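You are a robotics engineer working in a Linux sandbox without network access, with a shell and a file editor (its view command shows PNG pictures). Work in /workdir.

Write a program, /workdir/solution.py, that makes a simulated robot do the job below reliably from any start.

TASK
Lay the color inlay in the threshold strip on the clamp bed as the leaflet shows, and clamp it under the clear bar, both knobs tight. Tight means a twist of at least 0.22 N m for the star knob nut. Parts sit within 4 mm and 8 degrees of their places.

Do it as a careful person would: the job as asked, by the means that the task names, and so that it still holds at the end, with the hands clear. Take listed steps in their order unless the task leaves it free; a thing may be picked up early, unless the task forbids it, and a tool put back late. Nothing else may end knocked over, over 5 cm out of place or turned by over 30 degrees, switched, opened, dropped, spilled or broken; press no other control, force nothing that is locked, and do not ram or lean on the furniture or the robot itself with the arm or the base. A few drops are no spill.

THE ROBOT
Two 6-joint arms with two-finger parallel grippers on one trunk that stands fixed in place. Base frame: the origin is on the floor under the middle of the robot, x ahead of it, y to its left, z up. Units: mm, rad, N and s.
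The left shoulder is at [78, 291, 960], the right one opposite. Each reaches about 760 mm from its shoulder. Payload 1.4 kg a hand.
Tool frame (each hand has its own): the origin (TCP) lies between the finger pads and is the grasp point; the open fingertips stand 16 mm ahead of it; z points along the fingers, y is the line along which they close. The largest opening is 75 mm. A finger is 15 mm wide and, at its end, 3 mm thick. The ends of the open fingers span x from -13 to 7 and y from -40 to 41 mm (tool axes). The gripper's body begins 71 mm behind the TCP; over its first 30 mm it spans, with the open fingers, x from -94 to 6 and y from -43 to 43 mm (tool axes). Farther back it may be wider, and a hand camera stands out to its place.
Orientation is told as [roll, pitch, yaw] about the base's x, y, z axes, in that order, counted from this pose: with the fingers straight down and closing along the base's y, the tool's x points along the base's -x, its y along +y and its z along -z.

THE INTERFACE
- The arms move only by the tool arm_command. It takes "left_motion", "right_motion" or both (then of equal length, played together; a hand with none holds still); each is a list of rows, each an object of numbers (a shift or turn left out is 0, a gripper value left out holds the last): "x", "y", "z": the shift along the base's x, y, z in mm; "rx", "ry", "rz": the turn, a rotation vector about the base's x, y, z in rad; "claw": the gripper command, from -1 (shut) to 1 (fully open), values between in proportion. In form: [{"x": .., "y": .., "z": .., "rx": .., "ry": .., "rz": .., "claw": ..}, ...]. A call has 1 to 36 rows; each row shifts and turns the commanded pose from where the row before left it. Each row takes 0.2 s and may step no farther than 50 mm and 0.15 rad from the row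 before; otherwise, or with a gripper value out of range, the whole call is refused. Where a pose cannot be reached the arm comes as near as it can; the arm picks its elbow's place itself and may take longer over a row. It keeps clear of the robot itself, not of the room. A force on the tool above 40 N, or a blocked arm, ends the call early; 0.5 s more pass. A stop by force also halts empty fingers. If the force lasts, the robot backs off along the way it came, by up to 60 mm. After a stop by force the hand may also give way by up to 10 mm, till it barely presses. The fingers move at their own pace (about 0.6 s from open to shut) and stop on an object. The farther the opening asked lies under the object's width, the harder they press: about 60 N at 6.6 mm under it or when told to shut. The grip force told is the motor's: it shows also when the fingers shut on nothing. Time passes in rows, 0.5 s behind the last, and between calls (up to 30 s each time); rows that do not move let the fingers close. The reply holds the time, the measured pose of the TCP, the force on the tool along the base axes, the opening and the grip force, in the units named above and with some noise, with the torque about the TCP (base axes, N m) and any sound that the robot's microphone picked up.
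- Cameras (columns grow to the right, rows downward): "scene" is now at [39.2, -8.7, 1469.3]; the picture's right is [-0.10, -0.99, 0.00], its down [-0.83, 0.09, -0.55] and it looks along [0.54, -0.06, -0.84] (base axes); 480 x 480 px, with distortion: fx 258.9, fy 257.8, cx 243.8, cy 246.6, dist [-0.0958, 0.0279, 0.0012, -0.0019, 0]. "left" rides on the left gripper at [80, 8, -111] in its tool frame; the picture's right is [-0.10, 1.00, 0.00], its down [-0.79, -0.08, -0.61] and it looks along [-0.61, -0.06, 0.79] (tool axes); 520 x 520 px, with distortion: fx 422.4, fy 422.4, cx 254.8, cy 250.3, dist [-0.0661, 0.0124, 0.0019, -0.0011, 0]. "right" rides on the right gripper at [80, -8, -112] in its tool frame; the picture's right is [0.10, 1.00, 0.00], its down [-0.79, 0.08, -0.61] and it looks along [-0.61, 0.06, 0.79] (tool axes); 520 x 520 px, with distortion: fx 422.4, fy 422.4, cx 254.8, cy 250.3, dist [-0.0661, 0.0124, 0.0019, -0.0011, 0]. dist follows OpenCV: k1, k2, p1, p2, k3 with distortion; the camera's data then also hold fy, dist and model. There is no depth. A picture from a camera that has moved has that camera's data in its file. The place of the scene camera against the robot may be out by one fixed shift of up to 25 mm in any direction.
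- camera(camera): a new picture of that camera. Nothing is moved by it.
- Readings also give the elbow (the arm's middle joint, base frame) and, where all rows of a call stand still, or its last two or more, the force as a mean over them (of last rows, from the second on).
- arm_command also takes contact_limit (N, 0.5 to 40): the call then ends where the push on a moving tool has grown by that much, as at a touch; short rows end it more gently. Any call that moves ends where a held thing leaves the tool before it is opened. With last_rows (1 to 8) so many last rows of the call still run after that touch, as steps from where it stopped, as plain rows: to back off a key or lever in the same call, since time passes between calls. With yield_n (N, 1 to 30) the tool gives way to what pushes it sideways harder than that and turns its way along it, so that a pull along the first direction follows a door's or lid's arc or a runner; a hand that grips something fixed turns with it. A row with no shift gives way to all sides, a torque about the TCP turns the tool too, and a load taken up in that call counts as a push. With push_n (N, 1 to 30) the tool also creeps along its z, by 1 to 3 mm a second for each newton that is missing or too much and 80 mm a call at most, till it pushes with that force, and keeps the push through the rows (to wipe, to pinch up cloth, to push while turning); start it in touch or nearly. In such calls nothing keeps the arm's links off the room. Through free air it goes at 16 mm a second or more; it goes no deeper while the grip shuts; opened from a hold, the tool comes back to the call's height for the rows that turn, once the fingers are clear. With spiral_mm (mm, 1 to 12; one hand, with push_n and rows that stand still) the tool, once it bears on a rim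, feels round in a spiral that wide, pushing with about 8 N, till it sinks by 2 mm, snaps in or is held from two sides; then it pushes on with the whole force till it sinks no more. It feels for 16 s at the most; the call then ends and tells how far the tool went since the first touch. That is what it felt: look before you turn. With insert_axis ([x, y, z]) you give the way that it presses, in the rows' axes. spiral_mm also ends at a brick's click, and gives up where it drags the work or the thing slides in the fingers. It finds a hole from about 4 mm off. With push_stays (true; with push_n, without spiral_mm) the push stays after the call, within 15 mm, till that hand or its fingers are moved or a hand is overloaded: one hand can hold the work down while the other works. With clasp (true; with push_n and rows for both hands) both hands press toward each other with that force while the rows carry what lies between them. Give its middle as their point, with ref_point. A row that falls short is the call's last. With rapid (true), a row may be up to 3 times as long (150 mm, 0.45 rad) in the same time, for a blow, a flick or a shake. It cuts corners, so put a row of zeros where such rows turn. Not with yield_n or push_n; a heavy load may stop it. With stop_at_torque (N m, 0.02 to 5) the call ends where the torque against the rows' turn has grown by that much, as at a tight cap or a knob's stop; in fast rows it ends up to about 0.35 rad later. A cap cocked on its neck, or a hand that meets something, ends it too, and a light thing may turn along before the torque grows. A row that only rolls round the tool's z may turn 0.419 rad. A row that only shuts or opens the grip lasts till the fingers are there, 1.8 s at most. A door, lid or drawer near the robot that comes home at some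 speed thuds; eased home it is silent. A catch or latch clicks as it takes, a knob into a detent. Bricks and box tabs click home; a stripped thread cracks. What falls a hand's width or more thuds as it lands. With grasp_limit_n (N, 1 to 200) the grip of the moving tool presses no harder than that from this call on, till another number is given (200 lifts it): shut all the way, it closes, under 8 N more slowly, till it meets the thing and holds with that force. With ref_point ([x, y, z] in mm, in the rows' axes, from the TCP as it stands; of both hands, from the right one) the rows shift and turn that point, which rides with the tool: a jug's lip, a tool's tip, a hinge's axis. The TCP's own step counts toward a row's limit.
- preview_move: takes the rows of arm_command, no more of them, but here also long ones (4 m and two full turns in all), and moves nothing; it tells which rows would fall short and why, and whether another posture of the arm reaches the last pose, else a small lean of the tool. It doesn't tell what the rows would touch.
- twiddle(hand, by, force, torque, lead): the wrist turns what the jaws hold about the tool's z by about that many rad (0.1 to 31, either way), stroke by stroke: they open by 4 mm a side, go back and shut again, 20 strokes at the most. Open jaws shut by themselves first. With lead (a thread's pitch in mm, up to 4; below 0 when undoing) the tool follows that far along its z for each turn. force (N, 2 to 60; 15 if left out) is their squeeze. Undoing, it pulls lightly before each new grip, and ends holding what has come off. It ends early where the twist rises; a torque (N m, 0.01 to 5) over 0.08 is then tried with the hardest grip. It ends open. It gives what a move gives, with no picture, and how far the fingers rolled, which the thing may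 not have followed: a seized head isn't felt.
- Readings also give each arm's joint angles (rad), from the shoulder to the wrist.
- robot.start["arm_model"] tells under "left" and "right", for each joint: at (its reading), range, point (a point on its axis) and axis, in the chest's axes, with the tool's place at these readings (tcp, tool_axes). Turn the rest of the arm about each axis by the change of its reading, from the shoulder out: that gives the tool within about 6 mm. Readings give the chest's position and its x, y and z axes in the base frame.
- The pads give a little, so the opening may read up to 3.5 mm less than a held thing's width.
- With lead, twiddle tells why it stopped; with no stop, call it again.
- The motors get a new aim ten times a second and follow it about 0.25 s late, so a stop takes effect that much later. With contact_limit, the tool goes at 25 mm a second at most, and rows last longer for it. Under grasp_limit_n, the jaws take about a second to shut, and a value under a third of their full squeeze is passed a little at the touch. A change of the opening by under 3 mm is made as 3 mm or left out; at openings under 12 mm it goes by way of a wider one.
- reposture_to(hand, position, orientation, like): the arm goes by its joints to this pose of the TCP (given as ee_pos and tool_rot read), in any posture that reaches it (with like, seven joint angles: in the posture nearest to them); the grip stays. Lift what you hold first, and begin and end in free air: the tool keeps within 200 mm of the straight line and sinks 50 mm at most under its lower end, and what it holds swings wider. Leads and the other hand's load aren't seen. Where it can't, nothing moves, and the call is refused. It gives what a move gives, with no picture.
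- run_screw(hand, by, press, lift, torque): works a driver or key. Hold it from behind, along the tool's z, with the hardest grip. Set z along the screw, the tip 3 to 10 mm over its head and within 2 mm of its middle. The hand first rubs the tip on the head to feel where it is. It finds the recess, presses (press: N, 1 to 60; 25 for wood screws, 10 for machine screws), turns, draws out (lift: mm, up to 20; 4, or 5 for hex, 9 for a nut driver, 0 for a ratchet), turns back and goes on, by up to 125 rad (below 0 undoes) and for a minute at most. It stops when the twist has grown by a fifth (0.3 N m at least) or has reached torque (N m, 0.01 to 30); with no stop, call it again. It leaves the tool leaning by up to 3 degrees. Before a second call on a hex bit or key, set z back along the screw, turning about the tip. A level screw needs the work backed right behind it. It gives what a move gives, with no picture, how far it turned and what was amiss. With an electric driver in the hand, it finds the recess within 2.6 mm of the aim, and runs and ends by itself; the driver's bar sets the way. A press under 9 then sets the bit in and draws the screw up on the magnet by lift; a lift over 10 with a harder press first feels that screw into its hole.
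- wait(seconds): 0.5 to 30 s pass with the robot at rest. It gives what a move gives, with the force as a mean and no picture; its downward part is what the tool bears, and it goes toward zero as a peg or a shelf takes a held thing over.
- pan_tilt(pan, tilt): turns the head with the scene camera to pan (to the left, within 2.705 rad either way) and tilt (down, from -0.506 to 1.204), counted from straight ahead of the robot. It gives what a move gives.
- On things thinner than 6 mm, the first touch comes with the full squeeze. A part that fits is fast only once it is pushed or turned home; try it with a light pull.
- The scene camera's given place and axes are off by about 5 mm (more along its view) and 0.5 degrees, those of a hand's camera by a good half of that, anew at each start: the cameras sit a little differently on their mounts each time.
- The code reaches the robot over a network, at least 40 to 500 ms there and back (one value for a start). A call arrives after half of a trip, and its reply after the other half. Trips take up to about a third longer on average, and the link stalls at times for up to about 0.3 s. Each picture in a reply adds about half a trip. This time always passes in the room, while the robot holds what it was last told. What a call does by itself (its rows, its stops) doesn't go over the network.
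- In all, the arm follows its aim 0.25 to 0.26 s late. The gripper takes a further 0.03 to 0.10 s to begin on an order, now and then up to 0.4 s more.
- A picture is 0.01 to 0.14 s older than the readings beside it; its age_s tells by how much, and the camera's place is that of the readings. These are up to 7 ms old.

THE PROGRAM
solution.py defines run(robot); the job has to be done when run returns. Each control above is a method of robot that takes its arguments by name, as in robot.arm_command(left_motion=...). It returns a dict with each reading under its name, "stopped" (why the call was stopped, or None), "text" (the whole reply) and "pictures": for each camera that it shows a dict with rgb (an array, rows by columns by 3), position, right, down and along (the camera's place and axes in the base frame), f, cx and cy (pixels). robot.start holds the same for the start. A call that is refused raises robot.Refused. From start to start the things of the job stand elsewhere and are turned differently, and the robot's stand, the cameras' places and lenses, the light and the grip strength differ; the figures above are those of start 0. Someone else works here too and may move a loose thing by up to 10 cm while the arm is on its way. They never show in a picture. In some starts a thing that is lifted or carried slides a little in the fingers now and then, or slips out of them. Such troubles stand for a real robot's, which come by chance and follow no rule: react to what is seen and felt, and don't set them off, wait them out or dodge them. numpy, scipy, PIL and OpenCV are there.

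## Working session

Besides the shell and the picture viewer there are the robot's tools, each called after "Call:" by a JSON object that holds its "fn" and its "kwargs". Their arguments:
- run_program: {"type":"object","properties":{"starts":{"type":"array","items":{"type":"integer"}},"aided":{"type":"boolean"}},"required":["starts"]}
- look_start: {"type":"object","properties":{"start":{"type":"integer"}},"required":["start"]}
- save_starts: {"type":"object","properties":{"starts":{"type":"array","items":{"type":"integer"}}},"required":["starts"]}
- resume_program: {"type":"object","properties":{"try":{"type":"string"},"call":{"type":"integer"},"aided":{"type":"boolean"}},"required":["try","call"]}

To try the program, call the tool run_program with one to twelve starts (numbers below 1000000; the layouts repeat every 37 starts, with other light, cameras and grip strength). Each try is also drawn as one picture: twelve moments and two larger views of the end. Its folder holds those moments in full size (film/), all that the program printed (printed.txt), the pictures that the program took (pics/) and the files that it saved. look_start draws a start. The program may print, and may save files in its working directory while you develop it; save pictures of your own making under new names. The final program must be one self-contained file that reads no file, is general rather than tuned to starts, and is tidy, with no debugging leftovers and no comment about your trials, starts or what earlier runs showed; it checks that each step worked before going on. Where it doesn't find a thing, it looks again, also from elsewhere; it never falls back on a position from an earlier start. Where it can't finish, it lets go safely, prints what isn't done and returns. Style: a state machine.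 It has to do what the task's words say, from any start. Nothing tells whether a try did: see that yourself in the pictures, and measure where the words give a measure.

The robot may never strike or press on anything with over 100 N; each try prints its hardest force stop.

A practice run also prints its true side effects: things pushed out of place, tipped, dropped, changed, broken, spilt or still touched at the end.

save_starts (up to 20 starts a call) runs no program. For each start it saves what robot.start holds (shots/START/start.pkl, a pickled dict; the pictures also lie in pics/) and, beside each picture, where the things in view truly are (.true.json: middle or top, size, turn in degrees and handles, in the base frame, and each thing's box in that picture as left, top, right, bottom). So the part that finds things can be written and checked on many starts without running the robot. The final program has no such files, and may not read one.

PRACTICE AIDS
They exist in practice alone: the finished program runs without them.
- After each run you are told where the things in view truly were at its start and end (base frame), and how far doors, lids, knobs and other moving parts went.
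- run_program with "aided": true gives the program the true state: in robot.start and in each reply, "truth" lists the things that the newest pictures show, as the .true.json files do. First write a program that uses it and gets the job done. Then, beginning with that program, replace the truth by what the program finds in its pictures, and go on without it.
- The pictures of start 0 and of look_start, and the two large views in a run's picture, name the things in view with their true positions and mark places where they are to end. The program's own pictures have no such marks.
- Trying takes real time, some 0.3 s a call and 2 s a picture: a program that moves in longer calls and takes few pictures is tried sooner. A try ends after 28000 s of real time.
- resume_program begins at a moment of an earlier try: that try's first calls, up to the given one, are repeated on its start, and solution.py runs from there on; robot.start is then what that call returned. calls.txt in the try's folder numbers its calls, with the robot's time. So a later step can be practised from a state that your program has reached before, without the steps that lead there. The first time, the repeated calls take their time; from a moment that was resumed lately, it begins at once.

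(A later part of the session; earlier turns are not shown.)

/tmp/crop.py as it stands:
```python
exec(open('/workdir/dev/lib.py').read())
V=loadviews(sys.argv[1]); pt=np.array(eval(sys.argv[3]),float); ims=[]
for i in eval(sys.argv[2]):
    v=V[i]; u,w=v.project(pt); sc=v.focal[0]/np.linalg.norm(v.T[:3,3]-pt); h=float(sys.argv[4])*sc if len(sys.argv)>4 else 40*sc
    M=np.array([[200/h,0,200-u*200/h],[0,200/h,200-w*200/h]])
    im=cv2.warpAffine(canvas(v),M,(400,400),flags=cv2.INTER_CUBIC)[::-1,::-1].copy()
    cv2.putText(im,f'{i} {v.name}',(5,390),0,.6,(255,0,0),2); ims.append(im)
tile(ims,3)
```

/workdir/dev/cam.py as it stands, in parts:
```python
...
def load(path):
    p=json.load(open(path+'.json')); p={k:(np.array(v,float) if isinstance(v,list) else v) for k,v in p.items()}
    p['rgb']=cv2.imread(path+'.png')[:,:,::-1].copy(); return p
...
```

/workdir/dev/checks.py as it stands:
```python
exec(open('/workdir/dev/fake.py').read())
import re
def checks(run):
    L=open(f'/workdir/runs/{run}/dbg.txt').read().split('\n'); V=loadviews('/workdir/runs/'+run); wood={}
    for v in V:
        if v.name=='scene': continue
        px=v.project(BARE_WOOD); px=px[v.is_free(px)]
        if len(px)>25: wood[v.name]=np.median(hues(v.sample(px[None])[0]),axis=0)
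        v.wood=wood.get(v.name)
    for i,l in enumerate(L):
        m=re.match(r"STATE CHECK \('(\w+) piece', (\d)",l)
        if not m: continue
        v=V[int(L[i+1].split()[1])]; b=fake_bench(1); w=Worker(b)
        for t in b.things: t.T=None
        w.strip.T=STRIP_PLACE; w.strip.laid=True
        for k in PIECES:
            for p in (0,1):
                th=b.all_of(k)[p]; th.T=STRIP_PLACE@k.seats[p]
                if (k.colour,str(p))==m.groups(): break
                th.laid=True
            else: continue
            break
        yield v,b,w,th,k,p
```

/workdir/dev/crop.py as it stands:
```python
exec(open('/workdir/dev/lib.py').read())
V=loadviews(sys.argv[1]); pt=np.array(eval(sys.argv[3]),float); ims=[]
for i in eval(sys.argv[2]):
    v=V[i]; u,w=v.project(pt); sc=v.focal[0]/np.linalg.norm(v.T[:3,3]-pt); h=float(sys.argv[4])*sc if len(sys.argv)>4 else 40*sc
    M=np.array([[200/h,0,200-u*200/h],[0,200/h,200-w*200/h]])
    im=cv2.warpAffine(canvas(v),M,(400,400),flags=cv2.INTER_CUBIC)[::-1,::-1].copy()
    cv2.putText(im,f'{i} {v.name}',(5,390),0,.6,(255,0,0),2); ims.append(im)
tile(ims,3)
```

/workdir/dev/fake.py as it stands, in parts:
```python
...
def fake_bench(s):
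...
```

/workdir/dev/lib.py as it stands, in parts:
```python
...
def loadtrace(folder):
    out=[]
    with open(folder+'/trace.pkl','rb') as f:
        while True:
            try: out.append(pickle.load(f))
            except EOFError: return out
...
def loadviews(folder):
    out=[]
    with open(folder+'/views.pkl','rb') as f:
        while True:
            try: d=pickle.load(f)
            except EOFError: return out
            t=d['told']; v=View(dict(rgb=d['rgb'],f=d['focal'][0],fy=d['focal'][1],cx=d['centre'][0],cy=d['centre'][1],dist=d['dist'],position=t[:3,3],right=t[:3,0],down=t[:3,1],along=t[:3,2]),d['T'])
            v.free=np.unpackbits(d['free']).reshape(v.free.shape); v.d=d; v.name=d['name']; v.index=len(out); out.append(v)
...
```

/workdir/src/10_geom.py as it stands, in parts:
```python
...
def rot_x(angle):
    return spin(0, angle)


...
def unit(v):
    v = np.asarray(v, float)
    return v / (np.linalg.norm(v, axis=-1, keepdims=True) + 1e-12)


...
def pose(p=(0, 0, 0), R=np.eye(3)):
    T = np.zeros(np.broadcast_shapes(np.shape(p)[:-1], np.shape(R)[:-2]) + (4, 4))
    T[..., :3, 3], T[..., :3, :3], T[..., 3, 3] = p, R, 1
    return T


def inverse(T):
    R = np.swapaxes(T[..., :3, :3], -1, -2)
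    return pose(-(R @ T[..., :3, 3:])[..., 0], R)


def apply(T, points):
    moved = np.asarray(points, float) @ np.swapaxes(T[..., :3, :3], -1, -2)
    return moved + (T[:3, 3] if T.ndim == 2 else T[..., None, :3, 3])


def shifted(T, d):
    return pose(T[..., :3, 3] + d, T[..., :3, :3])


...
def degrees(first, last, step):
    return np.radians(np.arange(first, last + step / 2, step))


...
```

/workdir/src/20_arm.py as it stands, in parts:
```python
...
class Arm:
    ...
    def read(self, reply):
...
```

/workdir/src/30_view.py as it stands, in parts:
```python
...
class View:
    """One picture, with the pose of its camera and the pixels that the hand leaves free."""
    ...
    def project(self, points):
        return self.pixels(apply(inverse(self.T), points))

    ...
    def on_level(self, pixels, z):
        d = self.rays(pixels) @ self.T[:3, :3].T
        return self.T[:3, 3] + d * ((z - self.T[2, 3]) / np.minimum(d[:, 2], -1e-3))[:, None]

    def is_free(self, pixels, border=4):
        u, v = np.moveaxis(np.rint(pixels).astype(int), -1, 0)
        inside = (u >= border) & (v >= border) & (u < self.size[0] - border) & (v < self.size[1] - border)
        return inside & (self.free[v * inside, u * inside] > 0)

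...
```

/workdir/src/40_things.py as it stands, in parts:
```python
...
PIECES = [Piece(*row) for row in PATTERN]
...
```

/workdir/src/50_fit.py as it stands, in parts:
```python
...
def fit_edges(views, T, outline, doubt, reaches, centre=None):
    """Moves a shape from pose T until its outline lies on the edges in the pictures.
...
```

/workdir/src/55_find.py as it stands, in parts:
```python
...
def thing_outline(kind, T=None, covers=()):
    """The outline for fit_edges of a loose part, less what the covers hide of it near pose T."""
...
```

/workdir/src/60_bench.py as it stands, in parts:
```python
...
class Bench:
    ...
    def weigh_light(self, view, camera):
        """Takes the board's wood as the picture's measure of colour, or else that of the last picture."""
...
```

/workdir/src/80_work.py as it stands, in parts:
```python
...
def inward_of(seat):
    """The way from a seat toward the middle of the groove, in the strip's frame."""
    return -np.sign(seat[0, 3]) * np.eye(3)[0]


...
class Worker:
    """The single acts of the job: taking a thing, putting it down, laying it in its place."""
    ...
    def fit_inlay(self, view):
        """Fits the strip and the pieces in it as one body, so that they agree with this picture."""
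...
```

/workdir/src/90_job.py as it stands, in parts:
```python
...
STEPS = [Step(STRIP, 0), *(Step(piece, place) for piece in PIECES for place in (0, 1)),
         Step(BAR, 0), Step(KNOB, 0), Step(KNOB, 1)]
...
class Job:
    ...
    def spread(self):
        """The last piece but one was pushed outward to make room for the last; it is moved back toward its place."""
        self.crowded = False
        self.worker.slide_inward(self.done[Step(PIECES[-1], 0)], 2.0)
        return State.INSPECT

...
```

```bash
cd /workdir && cat > dev/t_seat.py <<'EOF'
# collects (view, piece) cases of seat checks from runs and caches them
exec(open('/workdir/dev/fake.py').read())
import re
def cases(run):
    L=open(f'runs/{run}/dbg.txt').read().split('\n'); V=loadviews('runs/'+run); out=[]
    S=[]
    with open(f'runs/{run}/snaps.pkl','rb') as f:
        while True:
            try: S.append(pickle.load(f))
            except EOFError: break
    st=[(i,l) for i,l in enumerate(L) if l.startswith('STATE')]
    for (i,l),(j,nx) in zip(st,st[1:]):
        if not(l.startswith('STATE INSPECT') or l.startswith('STATE CHECK') and 'piece' in l): continue
        looks=[int(x.split()[1]) for x in L[i:j] if x.startswith('look')]
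        call=int(nx.split('call ')[1].split()[0]); d=[d for n,d in S if n==call][0]
        for k in looks: out.append((run,l.split()[1],k,V[k],d))
    return out
if __name__=='__main__':
    C=[]
    for run in sorted(x.split('/')[1] for p in sys.argv[1:] for x in glob.glob(f'runs/{p}/dbg.txt')):
        for run,state,k,v,d in cases(run):
            C.append(dict(run=run,state=state,k=k,view=v.d,things=d['things'],thing=d['thing'],step=d['step'],light=d['light'],done=d['done']))
    pickle.dump(C,open('/tmp/seat_cases.pkl','wb')); print(len(C))
EOF
python3 dev/t_seat.py '037_*'; cat dev/t_checks.py | head -40
```

```text
151
exec(open('/workdir/dev/checks.py').read())
QUIET[0]=False
for run in ('033_start1','033_start11'):
    for v,b,w,th,k,p in checks(run):
        for t in b.things:
            if t.laid and t.kind in PIECES: t.seat=inverse(STRIP_PLACE)@t.T
        th.seat=k.seats[p]; th.laid=True
        t0=time.time()
        print(run,v.index,k.name,p)
        w.fit_inlay(v); print('   ->',w.shows_seated(th,v),round(time.time()-t0,2))
```

```bash
cd /workdir && cat > dev/t_seat2.py <<'EOF'
exec(open('/workdir/dev/fake.py').read())
C=pickle.load(open('/tmp/seat_cases.pkl','rb'))
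def mk(c):
    d=c['view']; t=d['told']
    v=View(dict(rgb=d['rgb'],f=d['focal'][0],fy=d['focal'][1],cx=d['centre'][0],cy=d['centre'][1],dist=d['dist'],position=t[:3,3],right=t[:3,0],down=t[:3,1],along=t[:3,2]),d['T'])
    v.free=np.unpackbits(d['free']).reshape(v.free.shape); v.name=d['name']
    b=B; b.light=dict(c['light'])
    for th,x in zip(b.things,c['things']): th.__dict__.update(x)
    w=Worker(b); P=[]
    if c['state']=='CHECK':
        th=b.things[c['thing']]; s=STEPS[c['step']]; th.seat=s.kind.seats[s.place]; th.laid=True; th.T=w.strip.T@th.seat; P=[th]
    else:
        for s,t in c['done']:
            th=b.things[t]
            if th.kind in PIECES:
                th.laid=True; th.T=w.strip.T@th.seat
                if v.is_free(v.project(apply(th.T,th.kind.corners))).all() and np.sign(th.T[1,3])==np.sign(v.on_level([(255,130)],40)[0,1]): P.append(th)
    b.weigh_light(v,v.name); w.fit_inlay(v)
    return v,b,w,P
B=fake_bench(0)
def hyp(w,piece,view):
    inward, covers, fits = inward_of(piece.seat), w.bench.covers([piece]), []
    for side,asides in ((0,(0,)),(1,(1.2,3,5,8)),(-1,(1.2,3,5,8))):
        starts = [shifted(piece.seat, slide * inward) @ pose((0, side*aside, 1.5 * abs(side)), rot_x(0.1 * side)) for slide in (0, 2.5, 5) for aside in asides]
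        doubt=spread(0.4, 2, 0.15, 0.003, 0.003, 0.02)
        fs=[fit_edges([view], T, thing_outline(piece.kind, T, covers), doubt, r) for T in w.strip.T@np.array(starts) for r in ((3,2,2),)]
        as_=lambda f:(inverse(w.strip.T@piece.seat)@f.T)[1,3]
        ok=[f for f in fs if (abs(as_(f))<1.2 if side==0 else side*as_(f)>0.3)] or [fs[0]._replace(share=0,count=0)]
        f=max(ok,key=lambda f:f.count*f.share); fits.append((f.share,f.count,as_(f),(f.T[:3,3]-piece.T[:3,3])@w.strip.T[:3,:3]@inward))
    return fits
if __name__=='__main__':
    R=[]
    for n,c in enumerate(C):
        v,b,w,P=mk(c)
        for p in P:
            f=hyp(w,p,v); e=unit(v.T[:3,3]-p.middle)
            R.append((n,c['run'],c['state'],c['k'],p.kind.colour,int(p.T[1,3]<0),np.degrees(np.arcsin(e[:2])),f))
    pickle.dump(R,open('/tmp/seat_res.pkl','wb'))
    for st in ('CHECK','INSPECT'):
        r=np.array([max(x[7][1][0]*x[7][1][1],x[7][2][0]*x[7][2][1])/(x[7][0][0]*x[7][0][1]+1e-6) for x in R if x[2]==st])
        print(st,len(r),np.histogram(np.minimum(r,1.99),np.arange(0.4,2.01,.1))[0])
    for x in R:
        f=x[7]; r=max(f[1][0]*f[1][1],f[2][0]*f[2][1])/(f[0][0]*f[0][1]+1e-6)
        if r>1.13: print(x[1][4:],x[2][:3],x[3],x[4],x[5],x[6],'r=%.2f'%r,*['%.2f/%d a%.1f s%.1f |'%y for y in f])
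EOF
time python3 dev/t_seat2.py
```

```text
CHECK 125 [ 2  2  3  8 14 52 15  6  8  3  3  0  0  0  2  7]
INSPECT 128 [ 0  4 11 37 37 24  9  2  0  0  1  0  0  0  0  3]
start0 CHE 34 black 0 [-3.4  2.2] r=1.29 0.88/29 a0.1 s0.2 | 0.88/29 a1.0 s0.1 | 1.00/33 a-1.0 s0.2 |
start10 CHE 62 green 0 [ 3.8 55.6] r=8.44 0.26/9 a0.0 s4.8 | 0.72/28 a4.6 s4.3 | 0.20/7 a-1.2 s0.3 |
start10 CHE 63 green 0 [-43.4   3.4] r=3.02 0.36/15 a-0.1 s5.0 | 0.56/29 a4.8 s2.7 | 0.34/18 a-1.2 s3.1 |
start10 CHE 64 green 0 [-3.2 -6.7] r=9.00 0.26/9 a0.0 s5.1 | 0.79/27 a4.7 s3.6 | 0.29/10 a-1.1 s3.4 |
start10 CHE 99 green 1 [-4.4 -0.5] r=1.39 0.82/28 a0.1 s0.4 | 0.94/32 a1.3 s0.0 | 0.97/33 a-0.8 s0.1 |
start12 CHE 64 green 0 [-1.1  1.4] r=1.21 0.88/30 a0.2 s-0.1 | 0.97/33 a1.4 s-0.0 | 0.88/30 a-2.4 s-0.6 |
start12 CHE 69 green 1 [-2.6 20.8] r=1.20 0.60/31 a-0.4 s-0.2 | 0.58/30 a0.8 s0.5 | 0.65/34 a-1.6 s0.3 |
start13 CHE 67 green 1 [  3.1 -23.3] r=1.47 0.76/26 a-0.1 s-0.1 | 0.91/32 a0.8 s-0.7 | 0.74/26 a-1.4 s-0.7 |
start13 CHE 73 brown 0 [  1.8 -26.9] r=1.20 0.60/31 a0.2 s3.4 | 0.56/29 a1.4 s4.0 | 0.65/34 a-0.9 s4.2 |
start14 CHE 77 brown 1 [  2.3 -28.2] r=1.84 0.71/24 a-0.1 s0.0 | 0.89/31 a0.9 s-0.2 | 0.94/33 a-1.2 s-0.2 |
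start14 CHE 87 blue 1 [  1.7 -32.1] r=3.24 0.56/20 a-0.0 s5.0 | 0.43/16 a1.0 s4.5 | 0.97/37 a-2.5 s3.0 |
start14 CHE 88 blue 1 [-29.7  -2.1] r=2.50 0.53/21 a-0.2 s4.0 | 0.47/23 a1.1 s4.4 | 0.81/34 a-2.7 s3.1 |
start14 INS 92 blue 1 [-21.3 -13.9] r=1.43 0.82/28 a-0.2 s2.4 | 0.45/23 a4.8 s4.0 | 0.97/34 a-1.5 s1.8 |
start16 CHE 56 green 0 [-3.3 -0.7] r=1.47 0.82/28 a0.3 s0.0 | 1.00/34 a1.3 s1.1 | 0.97/33 a-1.1 s1.1 |
start16 CHE 74 brown 0 [-2.2  4.2] r=1.89 0.71/24 a-0.1 s0.1 | 0.97/33 a0.9 s0.2 | 0.91/31 a-2.5 s0.3 |
start2 CHE 33 black 1 [-3.   6.6] r=1.29 0.88/29 a0.1 s1.3 | 1.00/33 a1.4 s1.5 | 1.00/33 a-0.9 s1.5 |
start2 CHE 41 pink 0 [ -2.6 -17.3] r=1.20 1.00/34 a-0.2 s-0.1 | 0.79/27 a1.0 s0.3 | 0.88/46 a-1.3 s0.2 |
start2 CHE 64 green 1 [-3.   8.4] r=2.06 0.68/23 a-0.3 s-0.2 | 0.68/23 a0.9 s0.0 | 0.97/33 a-3.0 s0.5 |
start2 CHE 65 green 1 [-35.9  -3.2] r=2.11 0.50/21 a-0.2 s-0.5 | 0.51/23 a1.3 s-0.6 | 0.76/29 a-3.0 s0.0 |
start2 CHE 75 brown 0 [-1.4 -9. ] r=1.20 0.91/31 a0.0 s2.9 | 1.00/34 a1.1 s3.1 | 0.94/32 a-1.1 s3.2 |
start2 CHE 99 blue 0 [ -2.5 -17.8] r=1.37 0.85/29 a-0.2 s1.3 | 0.74/25 a0.9 s1.8 | 0.81/42 a-1.4 s1.8 |
start2 INS 111 green 1 [-36.2  -2.4] r=11.43 0.24/10 a0.0 s-0.2 | 0.24/11 a1.2 s-0.6 | 0.82/33 a-7.7 s-1.6 |
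start2 INS 112 green 1 [-37.5  -1.4] r=4.31 0.24/10 a0.0 s-0.1 | 0.27/12 a1.1 s-0.6 | 0.51/20 a-7.7 s-0.7 |
start2 INS 113 green 1 [ 7.1 -4.7] r=7.11 0.26/9 a0.0 s-0.2 | 0.26/9 a1.2 s-0.1 | 0.71/24 a-5.3 s-1.0 |
start4 CHE 73 brown 0 [  1.  -27.3] r=1.26 0.79/41 a0.2 s0.9 | 0.65/34 a1.2 s1.2 | 0.88/46 a-1.0 s1.2 |
start6 CHE 40 black 1 [-3.8  1.6] r=1.31 0.85/28 a0.0 s0.0 | 0.97/32 a1.1 s0.0 | 0.91/30 a-0.8 s0.1 |
start8 CHE 115 blue 1 [  3.4 -31.4] r=1.25 0.88/30 a-0.2 s1.6 | 0.97/34 a0.8 s0.6 | 0.71/25 a-1.4 s0.6 |
start9 CHE 69 green 1 [-1.4  7.4] r=1.40 0.79/27 a-0.2 s-0.1 | 0.82/28 a1.0 s0.1 | 0.94/32 a-1.3 s0.0 |
real	1m34.090s
user	1m33.723s
sys	0m0.194s
```

```bash
cd /workdir && grep -v '^     move' runs/037_start2/dbg.txt | awk '/STATE TAKE \(.green piece., 1/{f=1} /STATE FIND \(.brown/{f=0} f' | cut -c1-130 | head -32; python3 dev/crop.py runs/037_start2 "[62,63,64,65,66,111]" "(0,-62,38)"
```

```text
STATE TAKE ('green piece', 1) call 267 t=558 cpu=35 rss=820
plan green piece right 3.1 y54 l-12 r0 [  39.  -364.1   23.7] 41.6
look 56 right (0.99, 69) at [  37.9 -369.5   71.4] moved [-0.5  0.6 -0.9  0.1  0.  -0.1]
  found green piece 15.97 [  40.4 -360.9    6.1] -126.36 0.01
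plan green piece right 3.11 y54 l-12 r0 [  38.5 -363.4   23.8] 41.6
     press [ 0.3  0.5  1.7  0.1 -0.4  0.1]
     press [-1.2  0.3  0.9  0.   0.4  0.1]
  at grip [-0.9  0.5  1.4  0.1  0.3  0.1]
  closed 29.2 [-1.   0.5  1.6  0.1  0.4 -0. ]
look 57 right (0.98, 62) at [  36.1 -361.9   52.9] moved [-0.3  1.1 -1.   0.1  0.1 -0. ]
  held 1.0 38 moved [ 0.7  1.  -0.6  0.8  1.2  0.3] opening 29.2
  laying cost inf
STATE SHIFT ('green piece', 1) call 279 t=583 cpu=37 rss=820
stage 0.56 y-75 l-13 r1 [-123.  -177.2   24.8] 0.0
look 58 right (0.96, 68) at [-123.7 -176.3   54.4] moved [-0.8  0.6  0.9  0.1  0.2 -0. ]
     press [-2.  -0.4  0.6 -0.1  0.3 -0.3]
look 59 right (0.97, 63) at [-124.9 -177.1   64.6] moved [-0.2  0.8  0.3  0.1  0.   0. ]
  found green piece 17.62 [-124.4 -179.6    6.1] 104.53 0.0
STATE FIND ('green piece', 1) call 290 t=608 cpu=37 rss=820
STATE TAKE ('green piece', 1) call 290 t=608 cpu=37 rss=820
plan green piece right 0.51 y-75 l12 r0 [-124.3 -180.1   23.9] 41.6
look 60 right (0.89, 54) at [-123.1 -180.2   71.4] moved [-0.3  0.3  0.9  0.   0.   0.1]
  found green piece 17.0 [-124.4 -179.7    6.1] 104.42 0.0
plan green piece right 0.51 y-76 l12 r0 [-124.2 -180.2   23.8] 41.6
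     press [ 0.1 -0.1  1.  -0.2  0.1  0.1]
  at grip [ 0.  -0.2  1.2 -0.2  0.1  0.1]
  closed 29.2 [ 1.4  0.1  2.1 -0.1 -0.1  0.3]
look 61 right (1.0, 64) at [-120.5 -179.8   57.7] moved [ 0.3  0.1  1.9  0.1 -0.  -0.1]
  held 1.0 36 moved [0.4 1.4 0.6 0.6 0.7 0.1] opening 29.2
  laying cost 0.45
STATE LAY ('green piece', 1) call 300 t=625 cpu=38 rss=820
  gap 5.5 1.0 9.97 [-102.6    0.2   61.4]
```

View /tmp/m.png

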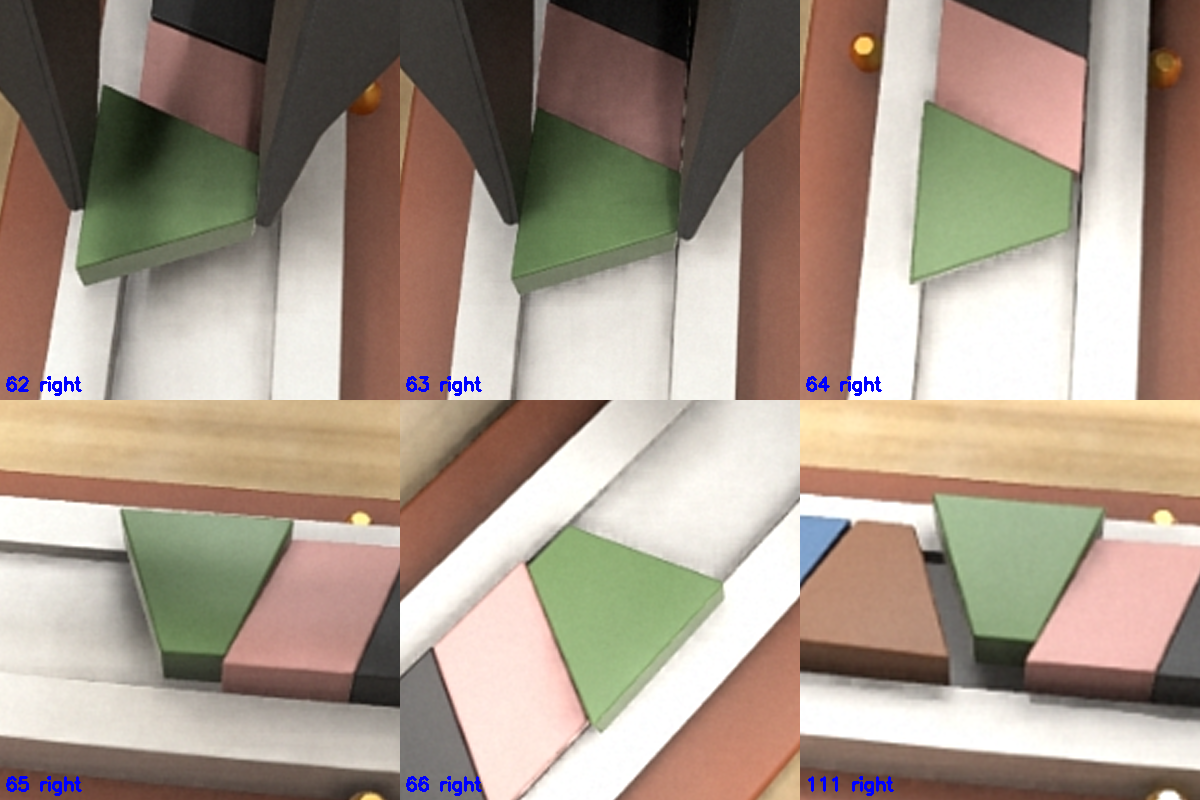

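```bash
cd /workdir && for a in "2 1" "9 1" "10 0" "12 1"; do set -- $a; echo == $1; awk "/STATE LAY \(.green piece., $2/{f=1} /STATE CHOOSE/{if(f)exit} f" runs/037_start$1/dbg.txt | cut -c1-100 | sed 's/ sag.*//' | tail -n +2 | head -22; done
```

```text
== 2
  gap 5.5 1.0 9.97 [-102.6    0.2   61.4]
     move [ 1.  -0.1  0.3  0.2 -0.3  0.1]
look 62 right (1.0, 107) at [  0.9 -59.2  72.4] moved [ 0.5 -0.5  0.1 -0.  -0.1 -0. ]
  inlay 0.9 150 [-0.6  0.1  0.1 -0.  -0.   0. ]
  held 0.91 20 moved [ -3.8   1.    1.9   0.6 -11.2  -1. ] opening 29.2
     move [ 0.1  2.3 -1.2 -0.3  0.3  0.1]
     move [-0.2  0.  -0.8 -0.1  0.1  0. ]
     move [-1.1  0.2 -0.8 -0.1  0.3  0.1]
     move [-0.7 -1.  -1.4  0.1  0.2 -0.1]
     move [-0.9 -0.6 -1.4 -0.1  0.2  0. ]
     move [ 0.2 -0.3 -1.  -0.  -0.2 -0. ]
     press [-1.4 -1.2 -2.1 -0.4  0.2 -0.1]
     press [ 0.2 -1.4 -0.6  0.2 -0.  -0.1]
     press [ 0.  -0.6 -1.8 -0.6 -0.2 -0.1]
     press [ 0.4 -2.8 -1.2 -0.7 -0.2 -0.3]
look 63 right (1.0, 64) at [ -1.3 -65.2  58.8] moved [-0.2  0.1 -0.  -0.   0.   0. ]
  inlay 0.82 120 [-0.6  0.1  0.   0.  -0.  -0.1]
  set -0.55 [0.6 1.1 0.8]
     move [1.5 1.1 1.6 0.2 0.1 0. ]
STATE CHECK ('green piece', 1) call 320 t=662 cpu=39 rss=820
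look 64 right (0.96, 165) at [  1.6 -64.1 104.2] moved [ 0.3 -0.7 -0.1 -0.  -0.  -0.1]
  inlay 0.91 204 [-0.6 -0.5  0.1 -0.  -0.  -0. ]
== 9
  gap 6.0 1.75 9.4 [-109.8    1.4   36. ]
     move [-2.1  0.6 -0.  -0.3  0.4  0.1]
look 67 right (1.0, 77) at [ -2.5 -58.7  72. ] moved [ 0.1 -0.2 -0.1 -0.  -0.  -0. ]
  inlay 0.73 129 [-0.6  0.5  0.1  0.  -0.   0.1]
  held 1.0 22 moved [ 0.7 -0.5 -0.3 -0.4 -0.5  0.5] opening 29.4
     move [ 0.6 -0.5  0.1 -0.1 -0.   0. ]
     move [ 1.4 -0.   1.3 -0.1 -0.1  0.1]
     move [-0.8 -0.7 -2.2 -0.   0.3 -0.3]
     move [-0.6 -0.4 -1.3 -0.   0.2 -0.3]
     press [ 0.8  0.8  2.3  0.3 -0.2  0.2]
     press [-0.5 -0.2  1.4  0.5  0.3  0. ]
     press [-0.4 -0.5 -0.8 -0.5  0.2  0.3]
     press [ 0.4 -2.9 -0.3 -0.7 -0.   0.1]
look 68 right (1.0, 58) at [ -0.1 -64.8  55.2] moved [-0.1  0.3  0.4  0.  -0.   0.1]
  inlay 0.92 78 [-0.5 -0.   0.1 -0.  -0.   0. ]
  set 0.27 [-0.3  0.3  1.9]
     move [ 0.7 -0.   1.9 -0.   0.1  0.1]
STATE CHECK ('green piece', 1) call 334 t=718 cpu=38 rss=864
look 69 right (0.94, 150) at [  1.3 -64.8  97.8] moved [-0.1  0.2  0.  -0.  -0.  -0. ]
  inlay 0.93 212 [-0.5  0.1  0.1 -0.   0.   0.1]
  lies 0.85 29 riding 1.0 34 False slide -0.11
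== 10
  gap 7.25 3.0 8.17 [ 23.2   1.  126.9]
     move [ 0.  -0.7  0.4 -0.3  0.  -0. ]
look 60 left (0.95, 253) at [-0.7 59.5 71.5] moved [-1.3  0.9  0.1  0.   0.3  0. ]
  inlay 0.83 153 [-0.2  0.3  0.5  0.   0.  -0. ]
  held 1.0 26 moved [ 0.4 -0.1 -0.2  0.1  1.   0.4] opening 29.2
     move [-0.4 -0.9  0.1  0.2 -0.1 -0.2]
     move [-0.8 -0.8 -1.7 -0.   0.  -0.2]
     move [-1.1 -0.1 -0.8  0.2  0.3  0. ]
     move [-0.  -0.4 -1.7 -0.1 -0.2  0. ]
     press [ 0.9 -0.4  2.  -0.1  0.  -0.2]
     press [-0.7 -1.3  0.6 -0.4  0.1 -0.2]
     press [-1.5 -1.1 -0.6  0.2  0.4 -0.2]
     press [-0.6  4.5  0.   0.6  0.4  0.3]
look 61 left (0.91, 246) at [ 0.7 68.2 57. ] moved [-0.3 -0.2  0.2  0.1  0.2  0. ]
  inlay 0.94 168 [-0.4  0.1  0.5  0.   0.  -0.1]
  set -0.19 [-0.2  0.8  3.9]
     move [ 1.  -1.   4.  -0.4 -0.3 -0.1]
STATE CHECK ('green piece', 0) call 269 t=571 cpu=43 rss=1164
look 62 left (0.98, 295) at [  4.8  67.5 107.1] moved [ 0.2  1.4 -0.   0.1  0.2  0.2]
  inlay 0.86 223 [-0.3  0.5  0.5 -0.   0.  -0.1]
  lies 0.26 9 riding 0.72 28 True slide 4.86
look 63 left (0.94, 187) at [-14.6  64.2  99. ] moved [ 0.7 -0.9  0.8  0.  -0.1 -0. ]
== 12
  gap 7.0 2.75 8.48 [-98.1  -0.2  68.8]
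     move [ 0.  -0.9 -2.8 -0.2  0.1 -0. ]
look 67 right (0.99, 107) at [  0.5 -57.7  68.8] moved [ 0.5 -0.6  0.4 -0.  -0.  -0. ]
  inlay 0.69 102 [-0.6  1.   0.1  0.  -0.  -0.1]
  held 0.86 31 moved [ 0.2 -0.1 -0.3  0.3  0.7  0.2] opening 29.4
     move [ 2.5  0.2  4.9  0.4 -0.5 -0.3]
     move [ 0.5  0.3 -2.2 -0.1  0.3  0. ]
     move [ 0.9  0.7  2.4  0.2 -0.1  0. ]
     move [-0.7 -1.  -1.7 -0.4  0.1 -0.1]
     move [ 1.1  0.3  2.7 -0.1 -0.3 -0. ]
     move [-2.2  1.1 -3.3 -0.1  0.4  0.2]
     press [-1.7 -0.1 -1.2 -0.1  0.6  0.1]
     press [-0.5 -1.2 -0.5 -0.1 -0.1 -0.2]
     press [-1.  -0.1 -1.3 -0.4  0.   0.3]
     press [ 0.3 -5.5  0.1 -0.9 -0.2 -0.1]
look 68 right (0.98, 82) at [ -0.6 -62.   55.7] moved [-0.1  0.1  0.4  0.   0.  -0. ]
  inlay 0.83 106 [-0.4  0.2  0.2 -0.  -0.  -0.1]
  set -0.6 [0.6 0.  2.9]
     move [ 0.7  0.4  1.7  0.1 -0.5 -0. ]
STATE CHECK ('green piece', 1) call 344 t=714 cpu=47 rss=1137
look 69 right (0.99, 201) at [  1.3 -62.3 101. ] moved [ 0.5 -0.5  0.5 -0.1  0.   0. ]
  inlay 0.84 188 [-0.3 -0.3  0.2 -0.   0.   0.1]
```

```bash
cd /workdir && cat > /tmp/t.py <<'EOF'
exec(open('/workdir/dev/lib.py').read())
for run,name,c in (('037_start10','left',269),('037_start12','right',344),('037_start9','right',334),('037_start2','right',320)):
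    print(run)
    for d in loadtrace('runs/'+run):
        if d['name']==name and c-11<=d['call']<=c-1: print(d['call'],d['tool'][:3,3],'open',d['opening'],'aim-q-sag',(d['aim']-d['q']-d['sag'])*1000,'sag',d['sag']*1000)
EOF
python3 /tmp/t.py
```

```text
037_start10
258 [ 0.5 59.7 58.2] open 29.2 aim-q-sag [-1.3 -3.8 -7.4  7.9 -2.7 -2.8] sag [ -0.4  -9.5  14.4 -12.4  -3.2   5.7]
259 [ 1.4 59.8 55.9] open 29.2 aim-q-sag [ 0.1 11.1 18.1 -6.7 10.3  2.5] sag [-0.2 -9.1 11.2 -8.2 -3.3  5.3]
260 [-3.2 60.1 54.7] open 29.2 aim-q-sag [ 4.   1.3  8.1 39.9  0.9  9.5] sag [-0.2 -9.1 11.2 -8.2 -3.3  5.3]
261 [-2.1 60.2 52.4] open 29.2 aim-q-sag [-0.6 15.9 18.7 20.2  3.3  4.6] sag [-0.2 -9.1 11.2 -8.2 -3.3  5.3]
262 [-0.7 69.9 53. ] open 29.2 aim-q-sag [-6.6  0.4  7.4 -0.5 19.1  1. ] sag [-0.2 -9.1 11.2 -8.2 -3.3  5.3]
263 [ 0.5 68.9 56.8] open 29.2 aim-q-sag [-1.1 -0.  12.7 -9.3  2.3  0.5] sag [-0.2 -9.1 11.2 -8.2 -3.3  5.3]
265 [ 2.6 67.3 61.6] open 29.2 aim-q-sag [-1.9  3.5 10.3 -3.9 -1.3 -2.8] sag [-0.2 -9.1 11.2 -8.2 -3.3  5.3]
266 [ 2.1 67.4 60.2] open 40.2 aim-q-sag [-1.3 -0.3 12.4 -6.4  0.3 -0.3] sag [-0.2 -9.1 11.2 -8.2 -3.3  5.3]
267 [ 2.1 67.4 60.2] open 40.2 aim-q-sag [-1.3 -0.3 12.4 -6.4  0.3 -0.3] sag [-0.2 -9.1 11.2 -8.2 -3.3  5.3]
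268 [  3.5  66.4 104.2] open 40.2 aim-q-sag [ 1.  -5.1  6.6  0.1  5.1 -1.4] sag [-0.2 -9.1 11.2 -8.2 -3.3  5.3]
037_start12
333 [ -2.3 -53.8  56.3] open 29.4 aim-q-sag [-3.8  3.5 -4.4  0.7 -2.9 -1.6] sag [ 3.4 -3.5 -1.7  3.   1.1  4.4]
334 [ -1.8 -55.   52.4] open 29.4 aim-q-sag [ 0.5  9.6 12.3 -9.4  7.3  2.7] sag [ 2.6 -4.8 -4.3  4.2  1.2  5.1]
335 [ -3.6 -54.9  53.4] open 29.4 aim-q-sag [ 3.7  6.6 -2.9 48.2 -5.  -5.7] sag [ 2.6 -4.8 -4.3  4.2  1.2  5.1]
336 [ -2.2 -53.8  51.4] open 29.4 aim-q-sag [ 2.  22.5 -0.8 28.8 -1.3 -3.3] sag [ 2.6 -4.8 -4.3  4.2  1.2  5.1]
337 [ -0.5 -63.6  52.8] open 29.4 aim-q-sag [ -6.7   6.5 -10.3  15.2  12.7   0.1] sag [ 2.6 -4.8 -4.3  4.2  1.2  5.1]
338 [ -0.1 -62.6  55.5] open 29.4 aim-q-sag [-0.6  0.5  8.9 -6.7  4.6  3. ] sag [ 2.6 -4.8 -4.3  4.2  1.2  5.1]
340 [  1.4 -62.1  60.5] open 29.4 aim-q-sag [  1.7  -4.1  26.2 -17.1   1.    3.1] sag [ 2.6 -4.8 -4.3  4.2  1.2  5.1]
341 [  1.  -61.9  59.4] open 40.5 aim-q-sag [  0.6  -2.3  18.2 -10.9   1.    1.9] sag [ 2.6 -4.8 -4.3  4.2  1.2  5.1]
342 [  1.1 -62.   58.9] open 40.5 aim-q-sag [  1.3  -6.8  24.7 -14.9   1.4   2.9] sag [ 2.6 -4.8 -4.3  4.2  1.2  5.1]
343 [  1.2 -61.6 100.7] open 40.5 aim-q-sag [ -1.3  22.9 -23.9  18.4  -0.1  -1.3] sag [ 2.6 -4.8 -4.3  4.2  1.2  5.1]
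037_start9
323 [ -0.4 -60.2  58.9] open 29.4 aim-q-sag [  0.4   1.7 -10.8   8.3  -1.   -7.9] sag [-1.6 -6.1  9.5 -5.6 -1.6  0.6]
324 [  1.  -59.   56.5] open 29.4 aim-q-sag [ 0.3 13.5 10.6 -2.9 15.9  0. ] sag [-1.9 -5.5  6.6 -3.9 -1.4 -1.5]
325 [ -3.3 -58.7  55.8] open 29.4 aim-q-sag [ 7.4  1.5 13.5 27.  13.3 -3.2] sag [-1.9 -5.5  6.6 -3.9 -1.4 -1.5]
326 [ -1.3 -59.1  52.4] open 29.4 aim-q-sag [ 1.5 12.4 20.9 11.8  6.8 -1.4] sag [-1.9 -5.5  6.6 -3.9 -1.4 -1.5]
327 [  0.  -65.9  53. ] open 29.4 aim-q-sag [-8.6 -3.3 15.2 -5.8 14.7  1.3] sag [-1.9 -5.5  6.6 -3.9 -1.4 -1.5]
328 [  0.  -65.3  54.7] open 29.4 aim-q-sag [-0.1  0.   5.4 -5.3  4.1  0.5] sag [-1.9 -5.5  6.6 -3.9 -1.4 -1.5]
330 [  0.9 -64.7  57.2] open 29.4 aim-q-sag [ 0.2 -1.5 10.8 -6.4 -0.   3.3] sag [-1.9 -5.5  6.6 -3.9 -1.4 -1.5]
331 [  1.  -64.6  57.3] open 40.6 aim-q-sag [ 0.1 -2.1 12.4 -7.3 -0.   3.1] sag [-1.9 -5.5  6.6 -3.9 -1.4 -1.5]
332 [  1.1 -64.6  57.2] open 40.6 aim-q-sag [ 0.  -0.3  8.3 -4.  -0.3  0.8] sag [-1.9 -5.5  6.6 -3.9 -1.4 -1.5]
333 [  2.  -64.7  99.1] open 40.6 aim-q-sag [  0.3 -19.1  27.5 -18.2   0.4   2.1] sag [-1.9 -5.5  6.6 -3.9 -1.4 -1.5]
037_start2
309 [ -1.7 -60.7  63.9] open 29.2 aim-q-sag [ 0.4 -3.3 -8.3  8.2 -1.6  0.5] sag [  1.6  -7.7  10.9 -12.8  -2.6   4.2]
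310 [ -3.3 -61.7  56.8] open 29.2 aim-q-sag [-0.6 15.  -0.8  5.7  2.1 -2. ] sag [  1.4  -7.5   9.2 -10.1  -3.1   4.1]
311 [ -4.7 -60.6  58.5] open 29.2 aim-q-sag [ 9.5  1.1  6.5 40.6 -5.9 -4. ] sag [  1.4  -7.5   9.2 -10.1  -3.1   4.1]
312 [ -2.6 -59.8  56.3] open 29.2 aim-q-sag [ 2.4 20.1  2.9 34.8 -2.9 -8.2] sag [  1.4  -7.5   9.2 -10.1  -3.1   4.1]
313 [ -1.7 -66.7  56.9] open 29.2 aim-q-sag [-8.6  2.5  1.  25.4 13.4 -4.2] sag [  1.4  -7.5   9.2 -10.1  -3.1   4.1]
314 [ -0.7 -65.7  58.8] open 29.2 aim-q-sag [-0.9 -1.6  9.3 -6.3  2.   3.2] sag [  1.4  -7.5   9.2 -10.1  -3.1   4.1]
316 [ -0.5 -64.6  61.2] open 29.2 aim-q-sag [-1.5  2.1  6.4 -6.1 -1.  -2.2] sag [  1.4  -7.5   9.2 -10.1  -3.1   4.1]
317 [  0.4 -64.5  60.7] open 40.3 aim-q-sag [ 0.3 -0.9  8.3 -2.5  0.6  0.4] sag [  1.4  -7.5   9.2 -10.1  -3.1   4.1]
318 [  0.1 -64.4  60.8] open 40.3 aim-q-sag [-0.8  0.5  6.6 -1.8  0.3 -0.7] sag [  1.4  -7.5   9.2 -10.1  -3.1   4.1]
319 [  0.5 -63.3 102.4] open 40.3 aim-q-sag [  0.1 -14.8  14.1  -7.6   3.5   0.2] sag [  1.4  -7.5   9.2 -10.1  -3.1   4.1]
```

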